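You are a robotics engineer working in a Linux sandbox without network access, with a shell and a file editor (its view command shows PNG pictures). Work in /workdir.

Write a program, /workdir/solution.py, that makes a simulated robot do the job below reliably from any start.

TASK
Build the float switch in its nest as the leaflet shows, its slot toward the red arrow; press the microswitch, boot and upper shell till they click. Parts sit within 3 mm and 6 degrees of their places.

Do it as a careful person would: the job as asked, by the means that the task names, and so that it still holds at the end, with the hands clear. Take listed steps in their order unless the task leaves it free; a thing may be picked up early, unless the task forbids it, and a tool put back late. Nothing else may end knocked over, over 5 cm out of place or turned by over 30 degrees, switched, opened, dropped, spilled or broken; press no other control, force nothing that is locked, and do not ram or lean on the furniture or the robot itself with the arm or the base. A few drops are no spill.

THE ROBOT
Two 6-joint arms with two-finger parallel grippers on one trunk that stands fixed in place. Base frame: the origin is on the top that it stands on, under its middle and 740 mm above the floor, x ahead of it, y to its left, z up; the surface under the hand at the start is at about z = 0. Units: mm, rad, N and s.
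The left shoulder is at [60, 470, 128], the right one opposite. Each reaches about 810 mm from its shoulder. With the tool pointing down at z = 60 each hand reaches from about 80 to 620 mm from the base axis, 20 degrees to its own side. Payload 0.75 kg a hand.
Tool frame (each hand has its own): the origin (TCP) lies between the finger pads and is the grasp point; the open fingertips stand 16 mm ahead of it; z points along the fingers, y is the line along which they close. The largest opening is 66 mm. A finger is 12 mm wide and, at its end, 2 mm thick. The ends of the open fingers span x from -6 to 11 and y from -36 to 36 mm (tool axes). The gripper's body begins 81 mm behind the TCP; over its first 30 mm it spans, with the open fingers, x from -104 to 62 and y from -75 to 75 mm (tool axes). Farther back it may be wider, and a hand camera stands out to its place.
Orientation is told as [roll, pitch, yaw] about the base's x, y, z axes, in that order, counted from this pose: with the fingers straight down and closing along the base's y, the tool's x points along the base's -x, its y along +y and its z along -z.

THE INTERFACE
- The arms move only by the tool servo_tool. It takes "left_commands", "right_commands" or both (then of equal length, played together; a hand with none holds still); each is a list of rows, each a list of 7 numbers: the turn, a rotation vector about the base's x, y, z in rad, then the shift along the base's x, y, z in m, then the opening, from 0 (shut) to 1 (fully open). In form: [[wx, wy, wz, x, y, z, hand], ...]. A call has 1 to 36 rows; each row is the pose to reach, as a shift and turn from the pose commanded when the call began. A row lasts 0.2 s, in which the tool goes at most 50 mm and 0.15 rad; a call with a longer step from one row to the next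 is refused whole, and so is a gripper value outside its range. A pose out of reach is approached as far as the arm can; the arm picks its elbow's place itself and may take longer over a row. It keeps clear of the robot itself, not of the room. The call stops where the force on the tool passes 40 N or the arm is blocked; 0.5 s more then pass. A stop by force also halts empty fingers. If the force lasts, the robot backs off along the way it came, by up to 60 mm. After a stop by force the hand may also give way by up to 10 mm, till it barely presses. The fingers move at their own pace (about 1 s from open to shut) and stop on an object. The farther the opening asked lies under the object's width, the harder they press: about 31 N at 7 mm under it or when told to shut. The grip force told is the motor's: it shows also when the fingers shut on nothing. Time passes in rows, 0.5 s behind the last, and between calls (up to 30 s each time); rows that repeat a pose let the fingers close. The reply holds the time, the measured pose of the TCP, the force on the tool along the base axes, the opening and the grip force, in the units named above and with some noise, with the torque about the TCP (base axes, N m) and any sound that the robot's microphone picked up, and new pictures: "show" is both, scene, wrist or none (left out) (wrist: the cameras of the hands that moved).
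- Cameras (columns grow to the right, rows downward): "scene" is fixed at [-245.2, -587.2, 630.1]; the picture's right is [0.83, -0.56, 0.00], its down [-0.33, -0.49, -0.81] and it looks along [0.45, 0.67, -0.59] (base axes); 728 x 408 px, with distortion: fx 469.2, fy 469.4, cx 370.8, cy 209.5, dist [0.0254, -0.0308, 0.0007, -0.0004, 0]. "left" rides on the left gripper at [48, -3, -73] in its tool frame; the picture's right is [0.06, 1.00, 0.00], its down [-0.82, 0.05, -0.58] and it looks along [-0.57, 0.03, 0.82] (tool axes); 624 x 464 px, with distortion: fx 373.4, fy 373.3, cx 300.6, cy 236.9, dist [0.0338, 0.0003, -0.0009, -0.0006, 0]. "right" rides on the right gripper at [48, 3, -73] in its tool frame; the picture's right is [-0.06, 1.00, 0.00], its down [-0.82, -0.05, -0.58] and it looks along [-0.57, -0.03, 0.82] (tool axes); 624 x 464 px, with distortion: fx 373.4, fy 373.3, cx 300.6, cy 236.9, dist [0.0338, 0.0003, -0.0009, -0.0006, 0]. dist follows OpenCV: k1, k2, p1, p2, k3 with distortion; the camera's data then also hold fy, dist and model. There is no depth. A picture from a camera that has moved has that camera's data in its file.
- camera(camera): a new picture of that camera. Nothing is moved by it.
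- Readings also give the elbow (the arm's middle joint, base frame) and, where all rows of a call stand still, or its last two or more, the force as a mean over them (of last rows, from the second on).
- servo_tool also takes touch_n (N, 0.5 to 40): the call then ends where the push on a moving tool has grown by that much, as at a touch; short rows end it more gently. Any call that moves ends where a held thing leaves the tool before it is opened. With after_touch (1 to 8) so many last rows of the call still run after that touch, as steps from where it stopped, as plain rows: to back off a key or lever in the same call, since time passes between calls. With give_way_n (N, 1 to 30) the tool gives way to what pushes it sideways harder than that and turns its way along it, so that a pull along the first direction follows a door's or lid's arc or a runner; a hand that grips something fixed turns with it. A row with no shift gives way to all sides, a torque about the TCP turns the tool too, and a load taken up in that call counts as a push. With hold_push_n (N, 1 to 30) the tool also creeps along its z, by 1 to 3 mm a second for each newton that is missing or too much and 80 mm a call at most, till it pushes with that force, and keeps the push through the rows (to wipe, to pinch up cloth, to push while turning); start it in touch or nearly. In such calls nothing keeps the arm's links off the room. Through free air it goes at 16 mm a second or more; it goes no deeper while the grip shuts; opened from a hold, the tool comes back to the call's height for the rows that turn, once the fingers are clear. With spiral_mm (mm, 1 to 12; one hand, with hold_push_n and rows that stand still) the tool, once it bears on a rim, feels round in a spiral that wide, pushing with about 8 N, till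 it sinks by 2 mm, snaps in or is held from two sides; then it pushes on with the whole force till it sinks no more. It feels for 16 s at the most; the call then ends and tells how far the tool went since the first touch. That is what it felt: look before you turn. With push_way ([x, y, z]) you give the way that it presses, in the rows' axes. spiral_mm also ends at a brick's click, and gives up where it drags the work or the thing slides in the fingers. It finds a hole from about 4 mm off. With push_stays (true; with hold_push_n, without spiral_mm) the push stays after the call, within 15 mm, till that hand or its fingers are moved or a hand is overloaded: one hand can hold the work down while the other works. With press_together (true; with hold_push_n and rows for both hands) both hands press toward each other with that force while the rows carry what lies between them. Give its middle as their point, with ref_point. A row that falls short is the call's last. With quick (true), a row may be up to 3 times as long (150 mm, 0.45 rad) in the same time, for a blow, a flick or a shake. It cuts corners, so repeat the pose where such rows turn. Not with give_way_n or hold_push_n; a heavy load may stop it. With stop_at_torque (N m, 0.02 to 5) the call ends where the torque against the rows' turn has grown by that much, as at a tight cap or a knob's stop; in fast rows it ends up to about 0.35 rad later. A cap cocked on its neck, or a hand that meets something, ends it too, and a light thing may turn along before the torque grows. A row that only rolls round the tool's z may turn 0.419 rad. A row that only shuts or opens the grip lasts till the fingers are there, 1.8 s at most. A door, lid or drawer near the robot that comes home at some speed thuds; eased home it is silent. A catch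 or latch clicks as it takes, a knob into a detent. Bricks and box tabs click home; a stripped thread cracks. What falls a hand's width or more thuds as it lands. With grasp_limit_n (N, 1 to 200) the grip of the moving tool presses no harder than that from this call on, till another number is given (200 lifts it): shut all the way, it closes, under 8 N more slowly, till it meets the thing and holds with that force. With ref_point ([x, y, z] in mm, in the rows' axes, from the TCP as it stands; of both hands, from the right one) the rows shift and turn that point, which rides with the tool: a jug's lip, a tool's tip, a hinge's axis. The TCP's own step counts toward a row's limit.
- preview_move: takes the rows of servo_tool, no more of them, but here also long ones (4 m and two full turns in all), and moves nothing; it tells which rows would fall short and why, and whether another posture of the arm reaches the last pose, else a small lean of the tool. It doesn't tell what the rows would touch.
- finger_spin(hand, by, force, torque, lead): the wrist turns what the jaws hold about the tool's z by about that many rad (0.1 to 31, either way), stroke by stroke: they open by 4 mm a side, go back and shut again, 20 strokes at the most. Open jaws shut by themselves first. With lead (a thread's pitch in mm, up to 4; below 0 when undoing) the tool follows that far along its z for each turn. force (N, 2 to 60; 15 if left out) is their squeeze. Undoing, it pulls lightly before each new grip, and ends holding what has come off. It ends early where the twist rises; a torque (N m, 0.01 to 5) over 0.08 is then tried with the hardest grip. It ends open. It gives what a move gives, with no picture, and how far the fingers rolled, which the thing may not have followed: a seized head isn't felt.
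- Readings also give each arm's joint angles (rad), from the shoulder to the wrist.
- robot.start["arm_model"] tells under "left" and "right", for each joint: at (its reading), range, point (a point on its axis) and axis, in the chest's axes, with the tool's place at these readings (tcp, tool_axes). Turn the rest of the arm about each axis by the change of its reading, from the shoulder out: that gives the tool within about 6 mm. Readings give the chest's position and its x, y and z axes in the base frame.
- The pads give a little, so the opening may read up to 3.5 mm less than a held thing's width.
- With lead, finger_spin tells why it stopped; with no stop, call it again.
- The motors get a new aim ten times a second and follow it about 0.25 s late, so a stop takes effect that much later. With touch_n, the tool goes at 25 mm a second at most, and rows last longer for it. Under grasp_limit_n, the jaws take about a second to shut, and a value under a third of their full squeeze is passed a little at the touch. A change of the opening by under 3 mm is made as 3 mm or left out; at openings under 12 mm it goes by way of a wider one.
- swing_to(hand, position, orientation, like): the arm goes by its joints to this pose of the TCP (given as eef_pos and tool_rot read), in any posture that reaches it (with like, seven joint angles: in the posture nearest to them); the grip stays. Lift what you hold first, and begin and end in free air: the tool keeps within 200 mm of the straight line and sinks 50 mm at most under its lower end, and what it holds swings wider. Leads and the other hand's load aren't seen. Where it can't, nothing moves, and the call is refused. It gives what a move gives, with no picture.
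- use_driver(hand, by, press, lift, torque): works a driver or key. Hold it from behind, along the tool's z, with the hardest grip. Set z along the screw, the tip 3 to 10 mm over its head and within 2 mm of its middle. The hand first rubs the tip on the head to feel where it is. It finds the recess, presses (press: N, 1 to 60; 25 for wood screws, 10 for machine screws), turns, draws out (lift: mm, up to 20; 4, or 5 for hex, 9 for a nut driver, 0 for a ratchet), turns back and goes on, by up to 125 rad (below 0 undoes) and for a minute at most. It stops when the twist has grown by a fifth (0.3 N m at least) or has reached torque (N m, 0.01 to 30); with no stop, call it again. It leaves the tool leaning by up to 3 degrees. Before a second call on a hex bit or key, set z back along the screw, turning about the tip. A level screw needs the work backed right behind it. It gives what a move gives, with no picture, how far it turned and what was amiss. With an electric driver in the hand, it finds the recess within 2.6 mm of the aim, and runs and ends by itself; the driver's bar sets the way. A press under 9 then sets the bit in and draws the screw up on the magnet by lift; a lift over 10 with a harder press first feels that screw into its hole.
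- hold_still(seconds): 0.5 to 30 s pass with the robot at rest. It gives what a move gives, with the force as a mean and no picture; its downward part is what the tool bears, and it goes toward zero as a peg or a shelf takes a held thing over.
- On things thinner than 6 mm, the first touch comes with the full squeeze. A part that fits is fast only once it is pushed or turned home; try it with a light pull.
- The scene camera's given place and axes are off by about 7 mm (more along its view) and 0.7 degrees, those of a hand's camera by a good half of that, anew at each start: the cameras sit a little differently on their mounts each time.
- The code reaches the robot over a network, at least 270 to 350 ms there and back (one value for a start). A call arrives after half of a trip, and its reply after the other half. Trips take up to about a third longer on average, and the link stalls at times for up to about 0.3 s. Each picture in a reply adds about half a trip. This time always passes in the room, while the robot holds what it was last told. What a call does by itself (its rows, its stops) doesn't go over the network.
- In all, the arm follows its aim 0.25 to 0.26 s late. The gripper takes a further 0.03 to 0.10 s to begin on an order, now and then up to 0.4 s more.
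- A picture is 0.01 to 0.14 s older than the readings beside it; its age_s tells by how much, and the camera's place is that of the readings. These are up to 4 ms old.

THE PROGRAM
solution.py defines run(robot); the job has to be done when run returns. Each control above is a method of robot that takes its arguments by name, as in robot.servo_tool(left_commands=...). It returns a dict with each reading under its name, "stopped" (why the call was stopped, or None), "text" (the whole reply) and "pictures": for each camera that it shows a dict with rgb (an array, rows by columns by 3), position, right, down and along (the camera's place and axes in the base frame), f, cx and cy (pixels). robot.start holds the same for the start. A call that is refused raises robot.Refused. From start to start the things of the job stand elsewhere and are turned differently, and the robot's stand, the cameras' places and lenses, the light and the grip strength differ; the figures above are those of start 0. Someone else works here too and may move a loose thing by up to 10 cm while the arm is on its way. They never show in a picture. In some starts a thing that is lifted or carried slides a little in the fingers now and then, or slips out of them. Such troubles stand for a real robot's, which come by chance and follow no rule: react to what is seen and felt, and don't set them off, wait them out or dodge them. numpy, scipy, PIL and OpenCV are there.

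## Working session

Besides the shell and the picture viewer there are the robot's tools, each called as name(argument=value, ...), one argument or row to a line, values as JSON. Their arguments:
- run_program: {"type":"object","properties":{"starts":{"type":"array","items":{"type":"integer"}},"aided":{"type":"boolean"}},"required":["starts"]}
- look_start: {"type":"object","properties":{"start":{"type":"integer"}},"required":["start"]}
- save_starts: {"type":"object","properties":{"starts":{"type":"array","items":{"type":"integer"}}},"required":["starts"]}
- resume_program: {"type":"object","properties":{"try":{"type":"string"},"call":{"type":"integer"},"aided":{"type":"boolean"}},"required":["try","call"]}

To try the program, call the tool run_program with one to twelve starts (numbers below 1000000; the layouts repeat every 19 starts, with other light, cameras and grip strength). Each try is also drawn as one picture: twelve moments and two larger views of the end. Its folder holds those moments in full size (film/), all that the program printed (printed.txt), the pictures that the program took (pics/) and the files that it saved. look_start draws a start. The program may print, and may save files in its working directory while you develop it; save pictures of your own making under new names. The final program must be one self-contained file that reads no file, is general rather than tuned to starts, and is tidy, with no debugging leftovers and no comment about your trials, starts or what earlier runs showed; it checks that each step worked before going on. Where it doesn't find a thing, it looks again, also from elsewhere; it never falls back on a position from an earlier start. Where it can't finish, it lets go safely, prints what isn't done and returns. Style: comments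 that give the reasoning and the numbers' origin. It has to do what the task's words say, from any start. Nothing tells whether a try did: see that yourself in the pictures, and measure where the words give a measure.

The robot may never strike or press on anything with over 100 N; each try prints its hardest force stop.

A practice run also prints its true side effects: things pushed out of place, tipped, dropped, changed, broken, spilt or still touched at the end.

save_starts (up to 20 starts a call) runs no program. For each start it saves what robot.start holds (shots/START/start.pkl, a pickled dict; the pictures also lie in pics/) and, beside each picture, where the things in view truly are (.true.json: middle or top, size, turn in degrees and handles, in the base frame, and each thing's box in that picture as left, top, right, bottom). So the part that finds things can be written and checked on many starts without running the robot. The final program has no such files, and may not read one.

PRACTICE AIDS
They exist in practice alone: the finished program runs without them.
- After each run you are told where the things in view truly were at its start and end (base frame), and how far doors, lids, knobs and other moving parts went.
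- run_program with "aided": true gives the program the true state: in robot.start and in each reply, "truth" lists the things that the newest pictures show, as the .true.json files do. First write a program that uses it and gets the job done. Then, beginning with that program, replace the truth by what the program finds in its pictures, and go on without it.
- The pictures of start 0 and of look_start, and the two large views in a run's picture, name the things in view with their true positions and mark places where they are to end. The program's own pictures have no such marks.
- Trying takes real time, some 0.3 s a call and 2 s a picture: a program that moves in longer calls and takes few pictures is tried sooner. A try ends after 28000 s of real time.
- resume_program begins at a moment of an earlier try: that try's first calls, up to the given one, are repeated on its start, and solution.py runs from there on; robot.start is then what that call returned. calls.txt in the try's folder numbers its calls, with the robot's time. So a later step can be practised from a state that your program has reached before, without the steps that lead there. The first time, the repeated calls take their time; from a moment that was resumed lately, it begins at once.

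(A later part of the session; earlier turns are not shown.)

```bash
cd /workdir && cat src/c_arm.py src/d_scene.py
```

```text
# ---------------------------------------------------------------- the arms

JOINTS = [0, 1, 3, 4, 5, 6]  # the third of the seven readings is no joint
DOWN = np.diag([-1.0, 1.0, -1.0])  # the tool's axes at roll = pitch = yaw = 0
FULL_OPENING = 66.0
# preview_move finds the robot's body in the way outside these angles of the first joint, less 0.02.
SWIVEL = (-1.0, 1.325)
# Measured in free moves and by pressing on the table. For each joint: the angle (rad) by which it sags
# and by which friction holds it back, each as a constant and per lever (see Arm.levers); its stiffness (N mm per rad).
SAG = np.array([[0, 2.4, 0, 1.4, 0, 0], [0, -15.9, -6.5, -21, 0, 0]]) / 1000
FRICTION = np.array([[2.7, 4.2, 7.0, 2.6, 3.6, 2.7], [0, 9.1, 0, 0, 0, 0]]) / 1000
STIFFNESS = np.array([200, 185, 480, 37, 74, 37]) * 1000.0


def tool_turn(yaw=0.0, lean=(0.0, 0.0)):
    """The tool's axes, pointing down, turned by yaw and then leant about the base's x and y."""
    return turn([*lean, 0]) @ turn(UP * yaw) @ DOWN


def eased(steps):
    """Shares of a move up to 1 that start and end gently, none larger than 1 / steps."""
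    count = int(1.6 * steps) + 1
    shares = np.arange(1, count + 1) / count
    return shares - 0.1 * np.sin(2 * np.pi * shares)


class Arm:
    """One arm. q are the motors' angles; the true angles differ by errors that Scene estimates."""

    # Joint offsets (rad), the camera's turn (rad) and shift (mm) on its mount, and each joint's
    # flex under the hand's weight (rad per 300 mm of lever): how large they may be.
    DOUBT = np.array([0.04] * 6 + [0.006] * 3 + [3.5] * 3 + [0.001] + [0.02] * 4 + [0.001])

    def __init__(self, robot, side):
        self.robot, self.side, self.sign = robot, side, 1 if side == 'left' else -1
        start, model = robot.start, robot.start['arm_model'][side]
        chest = pose(start['chest position'], squared_up(start['chest axes']))
        self.home = np.array(model['at'])[JOINTS]
        self.limits = np.array(model['range'])[JOINTS] + [0.1, -0.1]
        self.limits[0] = SWIVEL
        self.limits[3, :], self.limits[4, 0] = (-1.5, 1.5), 0.3  # clear of the wrist's singular, straight posture
        self.limits[2, 0] = 0.3  # and of the stretched one, where the elbow loses its say
        self.pivots = apply(chest, np.array(model['point'])[JOINTS])
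        self.axes = np.array([chest[:3, :3] @ axis / norm(axis) for axis in np.array(model['axis'])[JOINTS]])
        self.home_tool = chest @ pose(model['tcp'], squared_up(model['tool_axes']))
        self.errors, self.slop = np.zeros(len(self.DOUBT)), np.zeros(6)
        # For each joint: command - angle = constant + sag * lever + friction * direction, learnt as it goes.
        self.lag = np.c_[SAG.T, np.ones(6)]
        self.lag_doubt = np.array([np.diag([0.003, 0.002, 0.12]) ** 2] * 6)
        self.command, self.aimed_opening, self.table_tone, self.load = None, FULL_OPENING, None, None
        self.read(start)
        camera = start['pictures'][side]
        self.mount = inv(self.chain(self.q)[0]) @ pose(camera['position'], squared_up([camera[k] for k in ('right', 'down', 'along')]))

    def chain(self, angles):
        """The tool's pose, and each joint's axis and pivot, at these angles."""
        R, p, axes, pivots = np.eye(3), np.zeros(3), np.empty((6, 3)), np.empty((6, 3))
        for k, change in enumerate(angles - self.home):
            axes[k], pivots[k] = R @ self.axes[k], R @ self.pivots[k] + p
            R = R @ turn(self.axes[k] * change)
            p = pivots[k] - R @ self.pivots[k]
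        return pose(p, R) @ self.home_tool, axes, pivots

    def levers(self, angles):
        """The lever that the hand's weight has on each joint, in units of 300 mm."""
        T, axes, pivots = self.chain(angles)
        return -cross(axes, apply(T, [-20, 0, -110]) - pivots)[:, 2] / 300

    def inverse(self, T, angles):
        """Newton's method from angles to the ones that give the pose T; None if there are none."""
        for _ in range(25):
            now, axes, pivots = self.chain(angles)
            change = np.linalg.solve(np.c_[axes, cross(axes, now[:3, 3] - pivots)].T, step_to(T, now))
            angles = angles + change * min(1, 0.4 / max(abs(change).max(), 1e-9))
            if abs(change).max() < 1e-4:
                return angles
        return None

    def true_angles(self, q):
        return q + self.errors[:6] + self.errors[12:] * self.levers(q + self.errors[:6])

    def tool(self, q=None):
        """Where the tool truly is, or would be at the motor angles q."""
        return self.chain(self.true_angles(self.q if q is None else q) + self.slop)[0]

    def camera_mount(self):
        return nudged(self.mount, self.errors[6:12])

    def solve(self, T, near=None, spare=0.0):
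        """Motor angles that truly put the tool at T, or None where it can't get to with spare rad in hand."""
        if near is None:
            wrist = apply(T, [0, 0, -200]) - self.pivots[1]
            swivel = np.arctan2(-self.sign * wrist[1], wrist[0])
            if norm(wrist) > 615 or swivel > SWIVEL[1] + 0.15:
                return None
            near = np.r_[swivel, 0.3, 1.6, 0, 1.2, 0]
            near[5] = turn_of(self.chain(near)[0][:3, :3].T @ T[:3, :3])[2] * np.sign(self.axes[5] @ self.home_tool[:3, 2])
        angles = self.inverse(T, near)
        if angles is None:
            return None
        q = angles - self.slop - self.errors[:6] - self.errors[12:] * self.levers(angles)
        return q if ((q > self.limits[:, 0] + spare) & (q < self.limits[:, 1] - spare)).all() else None

    def read(self, reply):
        roll, pitch, yaw = reply[self.side + '_tool_rot']
        self.read_pose = pose(reply[self.side + '_eef_pos'], turn([0, 0, yaw]) @ turn([0, pitch, 0]) @ turn([roll, 0, 0]) @ DOWN)
        # The pose is told more finely than the angles are.
        self.q = self.inverse(self.read_pose, np.array(reply[self.side + '_joint angles'])[JOINTS])
        self.reply, self.opening = reply, reply[self.side + '_opening']

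    def swing(self, q):
        """Go by swing_to. It is the one move that leaves the commanded pose known, which rows count from."""
        T = self.chain(q + self.sag(q))[0]
        R = T[:3, :3] @ DOWN
        angles = np.arctan2(R[2, 1], R[2, 2]), -np.arcsin(R[2, 0]), np.arctan2(R[1, 0], R[0, 0])
        self.read(self.robot.swing_to(hand=self.side, position=T[:3, 3].tolist(), orientation=list(map(float, angles)),
                                      like=np.insert(q, 2, 0).tolist()))
        self.command = q + self.sag(q)

    def sag(self, q):
        return self.lag[:, 0] + self.lag[:, 1] * self.levers(q)

    def friction(self, q):
        return FRICTION[0] + FRICTION[1] * abs(self.levers(q))

    def send(self, commands, look=False, **options):
        """Play joint commands as rows, split so that none is too long. Returns all that the replies said."""
        rows = [self.command]
        for goal in commands:
            start, step = rows[-1], step_to(self.chain(goal)[0], self.chain(rows[-1])[0])
            count = int(max(norm(step[:3]) / 0.14, norm(step[3:]) / 45)) + 1
            rows += [start + (goal - start) * (k + 1) / count for k in range(count)]
        said = ''
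        for first in range(1, len(rows), 36):
            batch, origin = rows[first:first + 36], self.chain(self.command)[0]
            steps = [step_to(self.chain(row)[0], origin) / [1, 1, 1, 1000, 1000, 1000] for row in batch]
            options[self.side + '_commands'] = [[*map(float, step), float(self.aimed_opening) / FULL_OPENING] for step in steps]
            show = 'wrist' if look and first + 36 >= len(rows) else 'none'
            self.read(self.robot.servo_tool(show=show, **options))
            self.command, said = batch[-1], said + self.reply['text']
            if self.reply['stopped'] or 'out of reach' in self.reply['text']:
                # The commanded pose has become the measured one, to within the arm's sag.
                self.command = self.q
                self.lag_doubt[:, 0, 0] += 0.005 ** 2
                raise Trouble(f"the {self.side} arm stopped short: {self.reply['stopped'] or 'out of reach'}")
        return said

    def lead(self, q, ways):
        """The command that drags each joint to q against its friction, coming this way."""
        return q + self.sag(q) + self.lag[:, 2] * self.friction(q) * ways

    def follow(self, path, look=False, free=True):
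        """Take the motors through a list of angles. At the end the command goes back to the middle
        of the band in which friction holds each joint, so that it rests."""
        steps = np.diff(np.vstack([self.q, *path]), axis=0)
        ways = np.sign(steps) * (abs(steps).sum(0) > 0.0006)
        commands = [self.lead(q, way) for q, way in zip(path, ways)]
        said = self.send(commands + [commands[-1]] * 2 + [self.lead(path[-1], 0)], look)
        if free:
            self.learn(path[-1], ways[-1], abs(steps).sum(0).max())
        return said

    def learn(self, goal, ways, distance):
        """One Kalman step per joint on how far it fell short."""
        for k, (lever, way, friction) in enumerate(zip(self.levers(goal), ways, self.friction(goal))):
            doubt, slope = self.lag_doubt[k], np.array([1, lever, way * friction])
            doubt[0, 0] += 0.0005 ** 2 + (0.003 * min(distance, 1)) ** 2
            gain = doubt @ slope / (slope @ doubt @ slope + 0.002 ** 2) * abs(way)
            self.lag[k] += gain * np.clip(goal[k] - self.q[k], -0.02, 0.02)
            doubt -= np.outer(gain, slope @ doubt)

    def line(self, goal, stride, start=None):
        """Angles along the straight line from the angles start to the pose goal, about stride mm apart."""
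        path = [self.q if start is None else start]
        origin = self.tool(path[0])
        step = step_to(goal, origin)
        for share in eased(max(norm(step[3:]) / stride, norm(step[:3]) / 0.1)):
            path.append(self.solve(nudged(origin, step * share), path[-1] + self.errors[:6], -0.012))
            if path[-1] is None:
                raise Trouble(f'the {self.side} arm has no straight way there')
        return path[1:]

    def go(self, goal, stride=15.0, look=False, free=True):
        return self.follow(self.line(goal, stride), look, free)

    def push(self, q, force):
        """How far beyond the angles q the soft joints must be commanded for the fingertips to press down with force N."""
        T, axes, pivots = self.chain(self.true_angles(q))
        return -cross(axes, apply(T, TIP) - pivots)[:, 2] * force / STIFFNESS

    def jaws(self, opening, look=False):
        self.aimed_opening = float(np.clip(opening, 0, FULL_OPENING))
        return self.send([self.command] * 2, look)


# ---------------------------------------------------------------- what the cameras have seen

class View:
    """A hand camera's picture with the motor angles it was taken at."""

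    def __init__(self, arm):
        self.arm, self.q, self.slop, self.settled = arm, arm.q, np.zeros(6), False
        self.picture = Picture(arm.reply['pictures'][arm.side])
        self.opening = max(arm.opening, 0)
        tone = self.picture.table_tone()
        self.table_tone = arm.table_tone = arm.table_tone if tone is None else tone
        self.screens = []  # what the hand holds
        self.cover()

    def chain(self):
        return self.arm.chain(self.arm.true_angles(self.q) + self.slop)

    def camera(self):
        return self.chain()[0] @ self.arm.camera_mount()

    def cover(self):
        """Mark what the fingers and their slides hide."""
        self.picture.covered[:] = 0
        T = inv(self.arm.camera_mount())
        self.picture.paint(self.picture.covered, Mesh(finger_shape(self.opening, -55), 30), T, 4)
        slides = [loft(None, [rect(18, 45, z, x=-7, y=side * (50 + self.opening / 2)) for z in (-55, -27)]) for side in (1, -1)]
        self.picture.paint(self.picture.covered, Mesh(slides, 30), T, 4)

    @lru_cache(2)
    def colours(self):
        return self.picture.colours(self.table_tone)


class Thing:
    """A part for as long as it stays in one place."""

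    def __init__(self, part, T, doubt=(0.002, 0.002, 1, 50, 50, 0.1)):
        self.part, self.pose, self.guess, self.doubt = part, T, T, np.array(doubt, float)


class Scene:
    """Finds by least squares, from all sightings together, where the things are and how each arm's
    readings and camera mount are off. The readings alone put the hand some degrees and mm wrong."""

    SLOP = 0.0012  # rad per joint and picture that this model leaves unexplained; the encoders step by 0.0015

    def __init__(self, arms):
        self.arms, self.sightings = arms, []
        self.lasting = None  # so many first sightings stay; of the others, the latest 50

    def add(self, view, thing, fit):
        """Keep an edge fit of a thing (None: of the view's own fingers)."""
        doubt = inv(fit.weight + np.diag([0.3] * 3 + [30] * 3) ** 2 / np.array([0.3] * 3 + [30] * 3) ** 4)
        offset = doubt @ fit.pull
        # Blur and bevels make a thing look some 0.3 mm too large or small, which reads as distance.
        size = np.ptp(fit.points, axis=0).max()
        ray = np.r_[0, 0, 0, fit.T[:3, 3] * 0.4 / size]
        doubt = doubt + np.outer(ray, ray) + np.diag([0.3 / size] * 3 + [0.08] * 3) ** 2
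        self.sightings.append((view, thing, fit.T, offset, np.linalg.cholesky(inv(doubt)).T))

    def solve(self, rounds=2):
        if self.lasting:
            del self.sightings[self.lasting:-50]
        views = list(dict.fromkeys(s[0] for s in self.sightings))
        things = list(dict.fromkeys(s[1] for s in self.sightings if s[1]))
        members = [*self.arms, *things, *views]
        doubts = [Arm.DOUBT] * len(self.arms) + [t.doubt for t in things] + [np.full(6, self.SLOP)] * len(views)
        ends = np.cumsum([len(d) for d in doubts])
        slots = {m: np.arange(end - len(d), end) for m, d, end in zip(members, doubts, ends)}
        stiffness = np.concatenate(doubts) ** -2.0
        for _ in range(rounds):
            H = np.diag(stiffness)
            pull = -stiffness * np.concatenate([a.errors for a in self.arms] + [step_to(t.pose, t.guess) for t in things]
                                               + [v.slop for v in views])
            chains = {view: (*view.chain(), view.arm.levers(view.q + view.arm.errors[:6])) for view in views}
            for view, thing, seen, offset, whiten in self.sightings:
                tool, axes, pivots, levers = chains[view]
                camera, target = tool @ view.arm.camera_mount(), thing.pose if thing else tool
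                rest = whiten @ (offset - step_to(inv(camera) @ target, seen))
                own, origin = tool[:3, :3].T, target[:3, 3]
                joints = -np.c_[axes, cross(axes, origin - pivots)].T * bool(thing)
                mount = -np.block([[own, cross(own, origin - camera[:3, 3])], [np.zeros((3, 3)), own]]).T
                J, at = [joints, mount, joints * levers, joints], [slots[view.arm], slots[view]]
                if thing:
                    J, at = J + [np.eye(6)], at + [slots[thing]]
                J, at = whiten @ np.kron(np.eye(2), camera[:3, :3].T) @ np.hstack(J), np.concatenate(at)
                # A sighting that disagrees with the others by far loses its say, but not before the first rounds are over.
                weight = 1 / (1 + rest @ rest / 50) if view.settled else 1
                H[np.ix_(at, at)] += weight * J.T @ J
                pull[at] += weight * J.T @ rest
            step = cho_solve(cho_factor(H), pull)
            for arm in self.arms:
                arm.errors = arm.errors + step[slots[arm]]
            for thing in things:
                thing.pose = nudged(thing.pose, step[slots[thing]])
            for view in views:
                view.slop, view.settled = view.slop + step[slots[view]], True

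    def sight_fingers(self, view):
        """The fingers' outline ties the camera to the tool. Its mount may be 8 mm off: 35 pixels."""
        T = inv(view.arm.camera_mount())
        fit = EdgeFit(view.picture, Mesh(finger_shape(view.opening, -10), 0.7), T, mask=0 * view.picture.covered)
        keep = fit.outline & (fit.points[:, 2] > -8)
        fit.points, fit.ways, fit.outline = fit.points[keep], fit.ways[keep], fit.outline[keep]
        fit.slide(45)
        fit.refine(fit.T, np.diag([0.01] * 3 + [3, 3, 5]) ** 2, (8, 6, 4, 3, 2, 1.5, 1, 1))
        if fit.score > 0.6:
            self.add(view, None, fit)
        return fit
```

```bash
cd /workdir && cat src/e_bench.py src/f_plan.py
```

```text
FEET = [(0, 0, 50), (60, 470, 105), (60, -470, 105)]  # x, y and radius of the trunk's and the arms' feet
POSTS = np.vstack([circle(radius * (1 if z < 30 or radius < 60 else 0.7), z, 40, x, y)
                   for x, y, radius in FEET for z in range(10, 200, 15)])


class Bench:
    """What stands on the table, as far as the hand cameras have shown it."""

    # Of a part's edges, 65 % and more find contrast where it truly lies, 60 % at the most elsewhere.
    SURE = 0.62

    def __init__(self, arms):
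        self.scene, self.things, self.last_seen, self.built = Scene(arms), {}, {}, [NEST]

    def obstacles(self, but=None):
        return np.vstack([POSTS] + [apply(thing.pose, part.skin) for part, thing in self.things.items() if part is not but])

    def neighbours(self, part, T, gap):
        """The other things whose outline, seen from above, comes within gap mm of the part at T."""
        def close(other, at):
            points = apply(inv(at) @ T, part.skin[::5]) - other.middle
            return (abs(points) < other.size / 2 + gap + 100 * abs(at[2, :3]).round()).all(1).any()
        return [other for other, thing in self.things.items() if other not in (part, LEAFLET) and close(other, thing.pose)]

    def lies_on(self, part, T):
        return [other for other in self.neighbours(part, T, -2) if other is NEST or other is LOWER and part is not NEST]

    def note(self, part, T):
        """A part now lies at T: flat on the table, unless it lies over the nest or the lower shell."""
        tilt, height = (0.1, 5) if self.lies_on(part, T) else (0.002, 0.1)
        self.things[part] = Thing(part, T if height > 1 else rested(part, T), (tilt, tilt, 1, 50, 50, height))

    def lose(self, part):
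        self.last_seen[part] = self.things.pop(part).pose

    def fit(self, view, part, T, loose, tilt=0.02):
        """Fit a part's edges to a view, from the pose T that may be loose mm and tilt rad off."""
        to_camera = inv(view.camera())
        screens = view.screens + [other.mesh.front(to_camera @ self.things[other].pose) for other in self.neighbours(part, T, 30)]
        doubt = turned_doubt(to_camera, [tilt, tilt, tilt + 0.03 * loose, loose + 1, loose + 1, 100 * tilt])
        fit = EdgeFit(view.picture, part.mesh, to_camera @ T, screens).settle(loose, doubt)
        if loose > 2 and fit.score > 0.3:
            # From the better pose other edges show, and those that had settled wrongly get another chance.
            return max(fit, EdgeFit(view.picture, part.mesh, fit.T, screens).settle(loose, doubt), key=lambda f: f.score)
        return fit

    def sight(self, view, part, loose=2.0, sure=SURE):
        """Look for a known thing where it is expected; tells whether it is there."""
        thing = self.things[part]
        fit = self.fit(view, part, thing.pose, loose)
        trace('    sight', part.name, round(fit.score, 2), round(fit.share, 2), step_to(view.camera() @ fit.T, thing.pose) * DEG)
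        if fit.score > sure:
            self.scene.add(view, thing, fit)
        return fit.score > sure

    def matches(self, view, part, tumbled, floor, where):
        """Where a part's colours match a view, leaving out what other things cover (but not those it may lie on)."""
        camera, mask = view.camera(), view.picture.covered.copy()
        for other, thing in self.things.items():
            if other is not part and not (floor and other in (NEST, LOWER)):
                view.picture.paint(mask, other.mesh, inv(camera) @ thing.pose, 1)
        return search(view.picture, view.colours(), camera, part, resting_poses(part, tumbled), mask, where, floor)

    def candidate(self, view, part, where, tumbled=False, floor=0.0, tilt=0.03):
        """Of the best few matches in a view, the one that suits colours and edges best: (merit, pose, fit) or None."""
        found = []
        for score, T in self.matches(view, part, tumbled, floor, where):
            if len(found) < 3 + 3 * tumbled and score > 0.25 and all(apart(T, other, 60) > 20 for _, other, _ in found):
                fit = self.fit(view, part, T, 8 if part is NEST else 3, tilt)
                # Upside down, a part shows fewer edges, which then fit more easily.
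                found.append((score * fit.score * (1 if T[2, 2] > 0.9 or T[2, 0] < -0.9 and part is SWITCH else 0.85), T, fit))
        return max(found, key=lambda entry: entry[0], default=None)

    # ------------------------------------------------------------ the leaflet and the nest

    def find_leaflet(self, views):
        """Its foot is the straight line, across the way ahead, with table before it and paper behind."""
        x, y = np.mgrid[280:620:3.0, -520:520:3.0]
        votes, counts = np.zeros((2, *x.shape)), np.zeros(x.shape)
        for view in views:
            points = apply(inv(view.camera()), np.dstack([x, y, 0 * x]))
            pixels = view.picture.project(points)
            usable = view.picture.usable(pixels) & (points[..., 2] > 20)
            votes += [sample(view.colours()[name], pixels) * usable for name in ('table', 'pale')]
            counts += usable
        table, paper = votes / np.maximum(counts, 1)
        at_x, at_y, yaw = np.mgrid[320:560:3.0, -260:260:10.0, -0.5:0.5:0.025].reshape(3, -1, 1)
        along, score = np.linspace(-205, 205, 30), 0
        for behind, image in ((-20, table), (-6, table), (6, paper - table), (20, paper - table)):
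            rows = (at_x + behind * np.cos(yaw) - along * np.sin(yaw) - x[0, 0]) / 3
            columns = (at_y + behind * np.sin(yaw) + along * np.cos(yaw) - y[0, 0]) / 3
            score += image[np.clip(rows, 0, len(x) - 1).astype(int), np.clip(columns, 0, x.shape[1] - 1).astype(int)].mean(1)
        best = score.argmax(), 0
        self.things[LEAFLET] = Thing(LEAFLET, flat(at_x[best], at_y[best], 0, yaw[best]))

    def on_table(self, x, y):
        """Whether places are on the free top: before or beside the leaflet, and off the robot's feet."""
        T = inv(self.things[LEAFLET].pose)
        free = (T[0, 0] * x + T[0, 1] * y + T[0, 3] < 0) | (abs(T[1, 0] * x + T[1, 1] * y + T[1, 3]) > 225)
        return free & np.all([np.hypot(x - at_x, y - at_y) > radius for at_x, at_y, radius in FEET], axis=0)

    def sight_nest(self, view):
        """Its plate and frame have parallel edges, on which a wrong fit gets up to 62 %: ask for more."""
        if not self.sight(view, NEST, 6, 0.7):
            found = self.candidate(view, NEST, self.on_table, floor=NEST_TOP, tilt=0.06)
            if not found or found[2].score < 0.7 or apart(found[1], self.things[NEST].pose, 100) > 90:
                return False
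            self.scene.add(view, self.things[NEST], found[2])
        self.scene.solve(3)
        return True

    def find_nest(self, views):
        found = [(self.candidate(view, NEST, self.on_table, floor=NEST_TOP, tilt=0.06), view) for view in views]
        found = sorted(((*entry, view) for entry, view in found if entry and entry[2].score > 0.7), key=lambda entry: -entry[0])
        # Only in a view of most of it do the arrow and the ring tell one end from the other.
        if found and found[0][0] > 0.4:
            self.note(NEST, found[0][1])
            for *_, view in found:
                self.sight_nest(view)

    # ------------------------------------------------------------ the parts

    def find_parts(self, views, parts, tumbled=False, floor=0.0):
        """Find parts, the surest first: several are grey, and one that is found hides its place from the others."""
        missing = [part for part in parts if part not in self.things and part is not BALL]
        found = [(self.candidate(view, part, self.on_table, tumbled, floor), part, view) for view in views for part in missing]
        found = sorted(((*entry, part, view) for entry, part, view in found if entry), key=lambda entry: -entry[0])
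        for merit, T, fit, part, view in found:
            taken = set(self.neighbours(part, T, -2)) - ({NEST, LOWER} if floor else set())
            if part not in self.things and merit > 0.36 and fit.score > self.SURE and not taken:
                trace('  found', part.name, round(merit, 2), round(fit.score, 2), T[:3, 3], T[2, :3], [round(m, 2) for m, t, _, p, _ in found if p is part and apart(t, T, 30) > 25][:1], [(p.name, round(m, 2)) for m, t, _, p, _ in found if p is not part and apart(t, T, 0) < 20][:1])
                self.note(part, T)
                self.scene.add(view, self.things[part], fit)
                self.scene.solve()
                for _, other_T, other_fit, other, other_view in found:
                    if other is part and other_view is not view and other_fit.score > 0.66 and apart(other_T, T, 40) < 25:
                        self.scene.add(other_view, self.things[part], other_fit)
                self.scene.solve()
        if 0 < sum(part not in self.things for part in missing) < len(missing):
            self.find_parts(views, parts, tumbled, floor)
        elif BALL in parts and BALL not in self.things:
            merit, T = max((self.ball_in(view, self.on_table) for view in views), key=lambda entry: entry[0])
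            trace('  found ball', round(merit, 2), T[:3, 3])
            if merit > 0.62:
                self.things[BALL] = Thing(BALL, T)

    def ball_on(self, view, T, half):
        """On the pale nest or cage the ball's colour tells nothing, but nothing else there is as busy.
        How busy the best place within half mm (x, y) of T is, and that place."""
        x, y = np.mgrid[-half[0] - 8:half[0] + 8.5, -half[1] - 8:half[1] + 8.5]
        points = apply(inv(view.camera()) @ T, np.dstack([x, y, 0 * x + 11]))
        pixels = view.picture.project(points)
        disc = cv2.getStructuringElement(cv2.MORPH_ELLIPSE, (17, 17)).astype(np.float32)
        busy = np.sqrt(sample(view.colours()['busy'], pixels)) * (view.picture.usable(pixels) & (points[..., 2] > 20))
        _, best, _, (column, row) = cv2.minMaxLoc(cv2.matchTemplate(busy, disc / disc.sum(), cv2.TM_CCORR))
        return best ** 2, T @ flat(row - half[0], column - half[1], 0)

    def ball_in(self, view, where):
        """The likeliest place of the ball in a view, on the table, the lower shell or the nest: (merit, pose)."""
        found = [(0, np.eye(4))] + self.matches(view, BALL, False, 0, where)[:1]
        shell = self.things.get(LOWER)
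        if shell:
            def over_shell(x, y):
                return (abs(apply(inv(shell.pose), np.stack([x, y, 0 * x], -1))[..., :2]) < LOWER.size[:2] / 2).all(-1)
            floor, skin = shell.pose[2, 3] + 8, apply(shell.pose, LOWER.skin)
            for _ in range(2):
                # Its height follows from its place, as it lies on floor, ribs or wall, and the other way round.
                on_shell = self.matches(view, BALL, False, floor, over_shell)[:1]
                for _, T in on_shell:
                    rises = 9.5 ** 2 - ((skin[:, :2] - T[:2, 3]) ** 2).sum(1)
                    floor = np.max((skin[:, 2] + np.sqrt(abs(rises)))[rises > 0], initial=10) - 9.5
            found += [(score, flat(T[0, 3], T[1, 3], floor)) for score, T in on_shell]
        if not shell or not self.lies_on(LOWER, shell.pose):
            # An empty nest is up to 0.035 busy, the ball 0.058 and more.
            busy, T = self.ball_on(view, self.things[NEST].pose, (46, 20))
            found.append((float(0.9 * ramp(busy, 0.02, 0.058)), pose(T[:3, 3])))
        return max(found, key=lambda entry: entry[0] * bool(where(*entry[1][:2, 3])))

    def locate(self, view, part, loose):
        """See a loose part from near by, where it was or wherever it has been moved to in this view."""
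        old = self.things[part].pose

        def near(x, y):
            return (np.hypot(x - old[0, 3], y - old[1, 3]) < 140) & self.on_table(x, y)
        if part is BALL:
            merit, T = self.ball_in(view, near)
            trace('    ball', round(merit, 2), T[:3, 3] - old[:3, 3])
            if merit > 0.55:
                self.things[BALL] = Thing(BALL, pose(T[:3, 3], old[:3, :3]))
            return merit > 0.55
        fit = self.fit(view, part, old, loose, 0.1 if self.lies_on(part, old) else 0.02)
        trace('    locate', part.name, round(fit.score, 2), round(fit.share, 2), step_to(view.camera() @ fit.T, old) * DEG)
        if fit.score < (0.68 if loose > 2 else 0.55):
            found = self.candidate(view, part, near, tumbled=True)
            trace('    instead', found and (round(found[0], 2), round(found[2].score, 2), step_to(found[1], old) * DEG))
            if found and found[0] > (0.2 if found[2].score > 0.7 else 0.36) and found[2].score > fit.score + 0.05:
                fit = found[2]
        if fit.score < self.SURE - 0.07 * (loose <= 2):
            return False
        T = view.camera() @ fit.T
        # Earlier sightings count only as long as it hasn't stirred.
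        if loose > 2 or apart(T, old, 30) > 6:
            self.note(part, T)
        self.scene.add(view, self.things[part], fit)
        return True

    def see_load(self, view):
        """Fit what the hand holds. The jaws centre and square it, but it may slide and pitch between them:
        that is believed only where it suits the picture clearly better."""
        load, to_camera = view.arm.load, inv(view.arm.camera_mount())

        def fit(T, loose, doubts):
            edges = EdgeFit(view.picture, load.part.mesh, to_camera @ T)
            return edges.settle(loose, turned_doubt(to_camera, doubts), edges.T)
        best = None
        if load.part is not BALL:
            best = stayed = fit(load.guess, 0, (0.003, 0.004, 0.004, 0.25, 0.25, 0.25))
            for loose, pitch in ((2, 0), (6, 0), (6, 0.15), (6, -0.15), (6, 0.3), (6, -0.3)):
                if loose > 2 and best.score > 0.65:
                    break
                slid = fit(pose(TIP, turn([0, pitch, 0])) @ pose(-TIP) @ load.guess, loose, (0.01, 0.06, 0.01, loose, 0.4, loose))
                best = slid if slid.score > best.score + 0.06 else best
            trace('    load', round(stayed.score, 2), round(best.score, 2), round(best.share, 2), step_to(inv(to_camera) @ best.T, load.guess) * DEG, 'SLID' * (best is not stayed))
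            if best.score > 0.5:
                load.pose = inv(to_camera) @ best.T
                load.guess = load.guess if best is stayed else load.pose
        view.screens = [load.part.mesh.front(to_camera @ load.pose)]
        return not best or best.score > 0.5


# ---------------------------------------------------------------- where a hand can go

# The gripper's body as the robot's description gives it, taken to go on like that up to the
# wrist, and a 42 mm camera round the camera's place.
BODY = [np.vstack([rect(83, 75, z, x=-21) for z in (-200, -81)]), np.vstack([rect(19, 24, z, x=47) for z in (-100, -61)])]
FINGER = finger_shape(0, -81)[0][1]
BODY_HULLS, FINGER_HULL = [hull(corners) for corners in BODY], hull(FINGER)


def room(points, T, opening, load=None):
    """The least gaps (mm) that the fingers, the gripper's body and the load of a tool at T leave to some points and to the table."""
    def gap(planes, others, corners):
        least = (others @ planes[:, :3].T + planes[:, 3]).max(1).min(initial=99)
        return min(least, apply(T, corners)[:, 2].min())
    points = apply(inv(T), points)
    points = points[(abs(points + [0, 0, 60]) < [130, 100, 150]).all(1)]
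    folded = np.c_[points[:, 0], abs(points[:, 1]) - opening / 2, points[:, 2]]
    gaps = [gap(FINGER_HULL, folded, FINGER), min(gap(planes, points, corners) for planes, corners in zip(BODY_HULLS, BODY)), 99]
    if load:
        near = apply(inv(load.pose), points)
        gaps[2] = gap(load.part.hull, near[norm(near, axis=1) < load.part.reach + 45], apply(load.pose, load.part.mesh.corners))
    return gaps


class Move:
    """One pick and place: the tool's pose in the part's frame, the opening to come with, and where the part goes."""

    def __init__(self, arm, grip, width, opening, cost):
        self.arm, self.grip, self.width, self.opening, self.cost = arm, grip, width, opening, cost
        self.goal, self.into_nest = None, False

    def to(self, goal, cost, into_nest=False):
        move = Move(self.arm, self.grip, self.width, self.opening, self.cost + cost)
        move.goal, move.into_nest = goal, into_nest
        return move


def cheapest(moves):
    return min(filter(None, moves), key=lambda move: move.cost, default=None)


class Planner:
    """Chooses the next move for a part. A part is set in only from straight above with the jaws closing
    across the shell. Where no hand can take it like that, it is first put down elsewhere, or stood up."""

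    BACK = 50.0  # mm from which a hand comes in along its fingers: the part is then in full view
    RELAY = 4.0  # what putting a part down on the way costs: as much as a joint at its limit, or a lean of 57 degrees
    # For each joint, rad from its limits: what must be left for corrections of some mm, and from where on it is at ease.
    SPARE, EASE = np.array([[0.02, 0.08, 0.2, 0.08, 0.06, 0.12], [0.09, 0.3, 0.6, 0.4, 0.2, 0.5]])

    def __init__(self, bench, arms, part):
        self.bench, self.arms, self.part = bench, arms, part
        self.points, self.leaflet = bench.obstacles(part), apply(bench.things[LEAFLET].pose, LEAFLET.skin)

    def strain(self, arm, T, back):
        """How awkward (from 0 up) it is for an arm to get to T from the pose back; None if it can't."""
        q = arm.solve(T, spare=self.SPARE)
        if q is None or arm.solve(back, q + arm.errors[:6], 0.5 * self.SPARE) is None:
            return None
        return 3 * ramp(np.minimum(q - arm.limits[:, 0], arm.limits[:, 1] - q), self.EASE, self.SPARE).sum()

    def picks(self, T, axes, tilts):
        """The ways to take the part at T with the jaws closing along one of its own axes, best first."""
        part, moves = self.part, []
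        up = np.round(T[2, :3] / abs(T[2, :3]).max() * 0.51)
        upright, long = up[2] > 0, part.size[0] > 100
        for axis, sign, tilt, along in product(axes, (1, -1), np.radians(tilts), (0, 20, -20) if long else (0,)):
            if abs(axis @ up) > 0.1:
                continue
            R = turn(axis * sign * tilt) @ np.transpose([cross(axis * sign, -up), axis * sign, -up])
            # The lower corner of a leaning fingertip stays 3 mm over the table.
            tip = np.array([along, 0, max(part.grip, 3 + 5 * abs(np.sin(tilt)))]) if upright else part.middle
            grip, width = pose(tip - R @ TIP, R), part.size[np.argmax(abs(axis))]
            for arm in self.arms:
                strain = self.strain(arm, T @ grip, T @ grip @ pose(-UP * self.BACK))
                if strain is None:
                    continue
                for play in (14, 10, 7, 5):
                    opening = min(width + play, FULL_OPENING)
                    fingers, body, _ = room(self.points, T @ grip, opening)
                    if fingers > min(2.4, (play - 3) / 4):
                        cost = strain + 4 * abs(tilt) + abs(along) / 8 + ramp(play, 14, 5) * 3 + ramp(body, 20, 4) * 3
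                        moves += [Move(arm, grip, width, opening, cost)] * bool(body > 4)
                        break
        return sorted(moves, key=lambda move: move.cost)

    def closing_axes(self, final):
        if self.part is BALL:
            return [turn(UP * yaw)[1] for yaw in np.arange(6) * np.pi / 6]
        x, y, z = np.eye(3)
        return [y] if final or self.part in (LOWER, UPPER) else [y, z] if self.part is BOOT else [y, x, z]

    def direct(self, T):
        """The best move from T straight into the nest, or None."""
        part, moves = self.part, []
        place = self.bench.things[NEST].pose @ part.place
        for move in self.picks(T, self.closing_axes(True), [0]) if T[2, 2] > 0.9 else ():
            # The ball goes in with whichever of its axes the jaws close along across the shell.
            squared = flat(0, 0, 0, np.arctan2(move.grip[0, 1], move.grip[1, 1]) if part is BALL else 0)
            for spin in (squared, squared @ HALF_TURN)[:1 + part.alike]:
                tool = place @ spin @ move.grip
                strain = self.strain(move.arm, tool, raised(tool, 40))
                if strain is not None and room(self.leaflet, tool, 0)[1] > 5:
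                    moves.append(move.to(part.place @ spin, strain, True))
        return cheapest(moves)

    def spots(self, T):
        """Free places on the table as (cost, place), those first that are little out of the way from T to the nest."""
        places, nest = np.mgrid[150:430:30.0, -360:361:30.0].reshape(2, -1).T, self.bench.things[NEST].pose[:2, 3]
        low = self.points[self.points[:, 2] < 60][::3, :2]
        gaps = np.array([norm(low - place, axis=1).min() for place in places]) - self.part.reach
        detour = norm(places - T[:2, 3], axis=1) + norm(places - nest, axis=1) - norm(nest - T[:2, 3])
        costs = (detour + 4 * np.maximum(45 - gaps, 0) + 0.3 * abs(places[:, 0] - 300)) / 70
        return [(costs[k], places[k]) for k in np.argsort(costs) if gaps[k] > 12 and self.bench.on_table(*places[k])]

    def landing(self, move, goal):
        """The move, ending on the table at goal; None if the hand doesn't get there."""
        tool = goal @ move.grip
        strain = self.strain(move.arm, tool, raised(tool, 40))
        if strain is not None:
            fingers, body, _ = room(self.points, tool, move.width + 10)
            if fingers > 2.4 and body > 6:
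                return move.to(goal, self.RELAY + strain + ramp(body, 20, 6) * 3)
        return None

    def carries(self, T, rest):
        """The picks at T with which the part can be put down in the resting pose rest. For a quarter turn
        the hand leans one way to take it and the other way to put it down."""
        axes = [axis for axis in self.closing_axes(False) if abs(rest[2, :3] @ axis) < 0.5]
        tilts = (40, 47, 50) if rest[2, :3] @ T[2, :3] < 0.5 else (0, 12, 22, 30, 35, 40, 44)
        moves = self.picks(T, axes, sorted({sign * tilt for tilt in tilts for sign in (1, -1)}))
        return [move for move in moves if room(POSTS[:0], rest @ move.grip, 0)[1] > 6 and (rest @ move.grip)[2, 2] < -0.63][:24]

    def relay(self, moves, rest, spots, then=None, best=None):
        """The cheapest of some picks and spots to put the part down at, counting the move then(goal) that follows."""
        found = 0
        for (detour, spot), yaw in product(spots if moves else (), np.arange(12) * np.pi / 6):
            # Something a little cheaper isn't worth a long search.
            bound = best.cost - detour - 1 - 0.3 * found if best else np.inf
            if bound < moves[0].cost + self.RELAY:
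                break
            goal = flat(*spot, 0, yaw) @ rest
            move = next(filter(None, (self.landing(move, goal) for move in moves if move.cost + self.RELAY < bound)), None)
            following = then(goal) if then and move and move.cost < bound else None
            if move and (following or not then):
                best, found = cheapest([best, move.to(goal, detour + (following.cost if then else 0))]), found + 1
        return best

    def same_rest(self, T):
        return rested(self.part, pose(-T[:3, :3] @ self.part.middle, T[:3, :3]))

    def upright_pick(self, T):
        return cheapest(self.picks(T, self.closing_axes(True), [0]))

    def stand_up(self, T, spots=None):
        """The move that turns the part by a quarter toward upright, on the spot unless others are given."""
        upright, on_end, *_ = resting_poses(self.part, True)
        rest = on_end if T[2, 2] < -0.5 or self.part is BOOT and abs(T[2, 1]) > 0.5 else upright
        then = (self.direct if spots else self.upright_pick) if rest is upright else None
        return self.relay(self.carries(T, rest), rest, spots or [(0, apply(T, self.part.middle)[:2])], then)

    def plan(self, clear_away=False):
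        T = self.bench.things[self.part].pose
        rest, spots = self.same_rest(T), self.spots(T)
        if T[2, 2] < 0.7:
            return self.stand_up(T, spots) or self.relay(self.carries(T, rest), rest, spots, self.stand_up)
        direct = None if clear_away else self.direct(T)
        if direct and direct.cost < self.RELAY:
            return direct
        moves = self.carries(T, rest)
        return self.relay(moves, rest, spots, self.direct, direct) or self.relay(moves, rest, spots, self.upright_pick)
```

```bash
cd /workdir && cat src/g_hand.py src/h_job.py src/dev_log.py src/dev_run.py
```

```text
# ---------------------------------------------------------------- what a hand does

class Hand(Arm):
    """An arm with its camera and jaws. It nears everything in steps and corrects each by what it sees."""

    bench = None

    def tip_height(self, T):
        return apply(T, TIP)[2]

    def travel(self, goal, look=True):
        """Go to a pose over all that stands on the table, no higher than leaves 10 mm of room."""
        points = self.bench.obstacles(self.load and self.load.part)
        opening = max(self.opening, self.aimed_opening)
        for height, farthest in product((55, 80, 120, 170), (999, 330)):
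            # Farther out, a hand that turns would sweep the leaflet.
            start, end = (pose((min(farthest - T[0, 3], 0), 0, max(height - self.tip_height(T), 0))) @ T for T in (self.tool(), goal))
            if self.solve(start, self.q + self.errors[:6], -0.012) is None or self.solve(end) is None:
                continue
            up, over = self.line(start, 20), self.solve(end)
            shares = eased(max(abs(over - up[-1]).max() / 0.16, norm(end[:3, 3] - start[:3, 3]) / 35))
            across = [up[-1] + (over - up[-1]) * share for share in shares]
            if all(min(room(points, self.tool(q), opening, self.load)) > 10 for q in across[1:-1]):
                return self.follow(up + across + (self.line(goal, 15, over) if apart(goal, end, 100) > 1 else []), look)
        raise Trouble(f'the {self.side} hand has no free way there')

    def station(self, y, pitch=0.0):
        """A pose high over the table: the wrist 250 mm ahead and y mm out to its own side, the hand pitched back by pitch degrees."""
        R = tool_turn(0, (0, np.radians(pitch)))
        return pose((250, self.sign * y, 480) + 200 * R[:, 2], R)

    def park(self):
        if apart(self.tool(), self.station(360), 100) > 40:
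            self.travel(self.station(360), look=False)

    def view_from(self, point, distance, turns):
        """Look at a point with the first of some tool turns that the arm can take up; None if it can't with any."""
        for R in turns:
            # The middle of what the fingers leave free of the picture lies 16 degrees off the tool's axis.
            T = pose(point - R @ (self.camera_mount()[:3, 3] + distance * np.array([-0.28, 0, 0.96])), R)
            if self.solve(T, spare=0.5 * Planner.SPARE + 0.02) is not None and min(room(self.bench.obstacles(), T, FULL_OPENING)) > 25:
                self.travel(T)
                return View(self)
        return None

    def take_in(self, view):
        """Bring what was sighted in a view to bear on where the hand, its load and the things are."""
        mount = self.camera_mount()
        self.bench.scene.solve()
        self.slop = view.slop if view.settled else self.slop
        if self.load:
            self.load.pose, self.load.guess = self.camera_mount() @ inv(mount) @ [self.load.pose, self.load.guess]

    def see_part(self, part, loose):
        view = View(self)
        if not self.bench.locate(view, part, loose):
            return False
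        self.take_in(view)
        return True

    def see_work(self):
        """See the load and the nest with what is in it."""
        view = View(self)
        if self.load and not (self.holds() and self.bench.see_load(view)):
            raise Trouble(f'the {self.load.part.name} is not in the hand as it was')
        seen = [self.bench.sight(view, part, 2) or self.bench.sight(view, part, 6, 0.7) for part in (NEST, LOWER) if part in self.bench.built]
        self.take_in(view)
        return view

    def holds(self):
        """The pads give by up to 3.5 mm."""
        return -4.5 < self.opening - self.move.width < 2

    # ------------------------------------------------------------ taking

    def pick(self, part, move):
        things, self.move, self.aimed_opening = self.bench.things, move, move.opening
        planned = things[part].pose

        def grip(back):
            return things[part].pose @ move.grip @ pose(-UP * back)
        self.travel(grip(Planner.BACK))
        for back, loose in ((22, 9), (7, 2), (0, 2)):
            if not self.see_part(part, loose):
                if loose > 2:
                    self.bench.lose(part)
                raise Trouble(f'the {part.name} is not to be seen where it was')
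            if apart(things[part].pose, planned, 40) > 16:
                raise Trouble(f'the {part.name} lies elsewhere than was thought')
            trace('   off', step_to(grip(0), self.tool()) * DEG)
            self.go(grip(back), 8, look=back > 0)
        trace('   grip', step_to(grip(0), self.tool()) * DEG)
        # The jaws centre and square it, but along them it stays where it lay.
        held = inv(move.grip)
        held = pose((apply(inv(self.tool()) @ things[part].pose, part.middle) - apply(held, part.middle)) * [1, 0, 1]) @ held
        self.jaws(move.width - 9)
        trace('   closed', self.opening, move.width, self.reply[self.side + '_grip_force'])
        if not self.holds():
            raise Trouble(f'the jaws have not got the {part.name}')
        self.load = Thing(part, held)
        self.bench.lose(part)
        self.go(raised(self.tool(), 30), 8, look=True)
        self.see_load()

    def see_load(self):
        if not (self.holds() and self.bench.see_load(View(self))):
            raise Trouble(f'the {self.load.part.name} is not in the hand as it was')

    # ------------------------------------------------------------ putting down

    def bringing(self, goal):
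        """The tool's pose that has the load at goal."""
        return goal @ inv(self.load.pose)

    def lean_on(self, q, forces):
        """Aim past the angles q so that the fingertips press down with these forces (N) in turn."""
        down = np.sign(self.push(q, 1)) * (abs(self.push(q, 1)) > 1e-4)
        return self.send([self.lead(q, down) + self.push(q, force) for force in forces])

    def relax(self):
        self.send([self.lead(self.q, 0)] * 2)

    def let_go(self, play):
        """Open by play mm, draw the fingers out, and look."""
        part, T = self.load.part, self.tool() @ self.load.pose
        self.load = None
        self.jaws(self.move.width + play)
        self.go(self.tool() @ pose(-UP * 35), 8, look=True)
        return part, T

    def put_down(self, goal):
        part = self.load.part
        self.travel(raised(self.bringing(goal), 20))
        self.see_load()
        self.go(raised(self.bringing(goal), 3), 6)
        # Away from the nest the table's height is sure to 3 mm only: go on till the hand stays behind.
        for depth in (2, 4, 6):
            self.go(raised(self.bringing(goal), -depth), 2, free=False)
            trace('   down', depth, step_to(self.tool(), self.bringing(goal)) * DEG, self.reply[self.side + '_force'])
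            if self.tip_height(self.tool()) > self.tip_height(self.bringing(goal)) - depth + 1.2:
                break
        self.relax()
        _, T = self.let_go(10)
        self.bench.things[part] = Thing(part, rested(part, T) if part is not BALL else pose(goal[:3, 3]))
        if not self.see_part(part, 4):
            self.bench.lose(part)

    def set_in(self, place):
        part, things = self.load.part, self.bench.things
        # The cage leaves no room for the fingers beside the ball: they stop 1 mm over its sides, and the ball drops in.
        short = 16.7 + 1 - 3 - BALL.grip if part is BALL else 0

        def goal(height):
            return raised(self.bringing(things[NEST if part is LOWER else LOWER].pose @ place), height)

        def miss(height):
            return step_to(self.tool(), goal(height))
        self.travel(goal(40))
        self.see_work()
        # At 26 mm it clears the parts beside it, at 13 the lower shell's lip and at 8 the ribs and the nest's frame.
        for height, tolerance in ((26, 1.5), (13, 0.9), (8, 0.6)):
            for _ in range(4):
                self.go(goal(max(height, short)), 5, look=True)
                self.see_work()
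                trace('   hover', height, miss(max(height, short)) * DEG)
                if norm(miss(height)[3:5]) + part.reach * abs(miss(height)[2]) < tolerance:
                    break
        if part is not BALL:
            self.go(goal(0), 2, free=False)
            trace('   down', miss(0) * DEG, self.reply[self.side + '_force'])
            for radius in (1.2, 2.2):
                if miss(0)[5] > 3:
                    # It has caught on an edge: circle under light pressure till it slips in.
                    level = goal(miss(0)[5] - 2.5)
                    ring = [self.solve(pose(at) @ level, self.q + self.errors[:6], -0.02) for at in circle(radius, 0, 8)]
                    self.follow(ring + ring[:2], free=False)
                    trace('   circled', miss(0) * DEG, self.reply[self.side + '_force'])
                    self.go(goal(0), 2, free=False)
                    trace('   down', miss(0) * DEG, self.reply[self.side + '_force'])
            q = self.solve(goal(0), self.q + self.errors[:6], -0.02)
            for force in (4, 10, 16, 22, 28) if part.clicks else (4,):
                said = self.lean_on(q, (force - 3, force, force))
                trace('   press', force, miss(0) * DEG, self.reply[self.side + '_force'], said[said.find('sound') - 20:][:80] if 'sound' in said else '', 'click' in said)
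                if 'click' in said or norm(self.reply[self.side + '_force']) > 32:
                    break
            self.relax()
            trace('   relaxed', miss(0) * DEG, self.reply[self.side + '_force'])
        self.let_go(7)
        things[part] = Thing(part, things[NEST if part is LOWER else LOWER].pose @ place)
        if part is not LOWER:
            # It has half a millimetre of play in the nest.
            things[LOWER] = Thing(LOWER, things[LOWER].pose, (0.002, 0.002, 0.1, 5, 5, 0.3))
        view = self.see_work()
        if part is not BALL:
            fit = self.bench.fit(view, part, things[part].pose, 2)
            trace('   seat', round(fit.score, 2), round(fit.share, 2), step_to(view.camera() @ fit.T, things[part].pose) * DEG)
        else:
            trace('   seat', self.bench.ball_on(view, things[part].pose, (7, 3))[0])
        self.bench.built.append(part)


# ---------------------------------------------------------------- the job

class Job:
    def __init__(self, robot):
        self.hands = [Hand(robot, side) for side in ('left', 'right')]
        self.bench = Bench(self.hands)
        for hand in self.hands:
            hand.bench = self.bench

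    def survey(self):
        """Pictures of the whole table, each hand of its half."""
        views = []
        for hand in self.hands:
            for y, pitches in ((260, (-8, 4, 16, 28)), (90, (28, 16, 4, -8))):
                for pitch in pitches:
                    if hand.solve(hand.station(y, pitch)) is not None:
                        hand.travel(hand.station(y, pitch))
                        views.append(View(hand))
            hand.park()
        return views

    def calibrate(self):
        """Each camera sees its own fingers, and then the nest from many sides: that tells how the arm's readings are off."""
        bench = self.bench
        for hand in self.hands:
            hand.swing(hand.solve(hand.station(360)))
        for hand in self.hands:
            for opening in (30, FULL_OPENING):
                hand.jaws(opening, look=True)
                bench.scene.sight_fingers(View(hand))
                bench.scene.solve()
        mark('survey')
        views = self.survey()
        bench.find_leaflet(views)
        bench.find_nest(views)
        if NEST not in bench.things:
            raise GiveUp('the nest is not to be seen')
        bench.find_leaflet(views)
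        mark('nest')
        for hand in self.hands:
            for yaw, roll, pitch, distance in ((0, 0, 0, 230), (50, 0, 20, 200), (100, 15, 0, 200), (100, 0, 0, 170),
                                               (0, 0, -20, 200), (-50, 0, 0, 170)):
                turns = [tool_turn(-hand.sign * np.radians(yaw), np.radians([-hand.sign * (roll + more), pitch])) for more in (0, 10, 20, 30)]
                view = hand.view_from(bench.things[NEST].pose[:3, 3], distance, turns)
                if view and bench.sight_nest(view):
                    views.append(view)
            hand.park()
        bench.find_leaflet(views)
        bench.find_parts(views, ORDER)
        bench.scene.lasting = len(bench.scene.sightings)

    def find(self, part):
        views = self.survey()
        self.bench.find_parts(views, [part], tumbled=True)
        if part not in self.bench.things:
            raise Trouble(f'the {part.name} is not to be seen')

    def shift(self, part, clear_away):
        """One move of a part, into the nest or on the way there."""
        if part not in self.bench.things:
            self.find(part)
        move = Planner(self.bench, self.hands, part).plan(clear_away)
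        if not move:
            raise GiveUp(f'no hand can take the {part.name}')
        hand = move.arm
        trace('MOVE', part.name, hand.side, 'into nest' if move.into_nest else move.goal[:3, 3], 'tilt', round(np.degrees(np.arccos(min(1, -(self.bench.things[part].pose @ move.grip)[2, 2])))), 'cost', round(move.cost, 1), 'at', self.bench.things[part].pose[:3, 3])
        for other in self.hands:
            if other is not hand:
                other.park()
        mark('pick ' + part.name)
        hand.pick(part, move)
        mark(('in ' if move.into_nest else 'put ') + part.name)
        if move.into_nest:
            hand.set_in(move.goal)
        else:
            hand.put_down(move.goal)

    def recover(self):
        for hand in self.hands:
            if hand.load:
                raise GiveUp('load')
            if hand.tip_height(hand.tool()) < 50:
                hand.jaws(hand.move.opening)
                hand.go(hand.tool() @ pose(-UP * 40), 8)

    def build(self):
        bench = self.bench
        for part in ORDER:
            for _ in range(8):
                in_the_way = [other for other in ORDER if other not in bench.built and other is not part and other in bench.things
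                              and bench.lies_on(other, bench.things[other].pose)]
                try:
                    self.shift(in_the_way[0] if in_the_way else part, bool(in_the_way))
                except Trouble as trouble:
                    print(f'Trying again: {trouble}.')
                    trace('TROUBLE', trouble)
                    self.recover()
                if part in bench.built:
                    break
            else:
                raise GiveUp(f'the {part.name} would not go in')


def run(robot):
    job = Job(robot)
    try:
        job.calibrate()
        job.build()
        print('The float switch is built.')
    except GiveUp as reason:
        print(f'Not done: {reason}.')
    for hand in job.hands:
        hand.park()


import pickle, time, traceback, copy
np.set_printoptions(linewidth=220, suppress=True, precision=1)
class Logged:
    def __init__(s, robot):
        s._r, s.start, s.Refused, s.log, s.tag = robot, robot.start, robot.Refused, [], ''
        s.log.append(dict(name='start', kw={}, o=s.strip(robot.start), tag=''))
    def strip(s, o):
        o = dict(o); o['pictures'] = {k: {a: b for a, b in p.items() if a != 'rgb'} for k, p in o.get('pictures', {}).items()}; return o
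    def __getattr__(s, name):
        def call(**kw):
            e = dict(name=name, kw=copy.deepcopy(kw), o=None, tag=s.tag); s.log.append(e)
            o = getattr(s._r, name)(**kw); e['o'] = s.strip(o); s.last = o; return o
        return call
    def save(s): pickle.dump(s.log, open('log.pkl', 'wb'))
TRUTH = {'lower float shell': LOWER, 'ballast weight': WEIGHT, 'ball cage': CAGE, 'steel ball': BALL, 'microswitch': SWITCH, 'cable boot': BOOT, 'upper float shell': UPPER}
def truth(o):
    t = o.get('truth', []); t = t['things'] if isinstance(t, dict) else t
    return {TRUTH[a['name']]: a for a in t if a['name'] in TRUTH}
_follow = Arm.follow
def follow(self, path, look=False, free=True):
    lag = self.lag.copy(); q0 = self.q
    r = _follow(self, path, look, free)
    steps = np.diff(np.vstack([q0, *path]), axis=0)
    if hasattr(self.robot, 'log'): self.robot.log[-1]['move'] = dict(side=self.side, q0=q0, goal=path[-1], q=self.q, lag=lag, ways=np.sign(steps[-1]) * (abs(steps).sum(0) > .0006), last=steps[-1], n=len(path), free=free)
    return r
Arm.follow = follow
DEG = np.array([57.3] * 3 + [1] * 3)
TRACE = []
def trace(*a):
    TRACE.append((f'{len(LOG[0].log) - 1:4d} ' if LOG else '') + ' '.join(str(np.array(x)) if isinstance(x, list) and x and isinstance(x[0], float) else str(x) for x in a).replace('np.float64', '').replace('np.float32', ''))
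    if VERBOSE: print(TRACE[-1])
VERBOSE = False
LOG = []
def mark(tag):
    if LOG: LOG[0].tag = tag
_settle = EdgeFit.settle
def settle(self, *a, **k):
    r = _settle(self, *a, **k)
    if LOG: LOG[0].log[-1].setdefault('fits', []).append((getattr(self, 'name', None), self.T, self.score))
    return r
EdgeFit.settle = settle
_init = EdgeFit.__init__
def init(self, picture, mesh, *a, **k):
    _init(self, picture, mesh, *a, **k); self.name = next((p.name for p in ORDER + [NEST] if p.mesh is mesh), None)
EdgeFit.__init__ = init
_run = run
def run(robot):
    robot = Logged(robot); LOG.append(robot); t0 = time.process_time()
    try: _run(robot)
    except Exception: traceback.print_exc(limit=-3); trace(traceback.format_exc())
    trace('END cpu', round(time.process_time() - t0), 'clock', robot.last['clock'], 'pics', sum(len(e['o']['pictures']) for e in robot.log if e['o']))
    robot.save(); open('trace.txt', 'w').write('\n'.join(TRACE) + '\n'); print(TRACE[-1])
```

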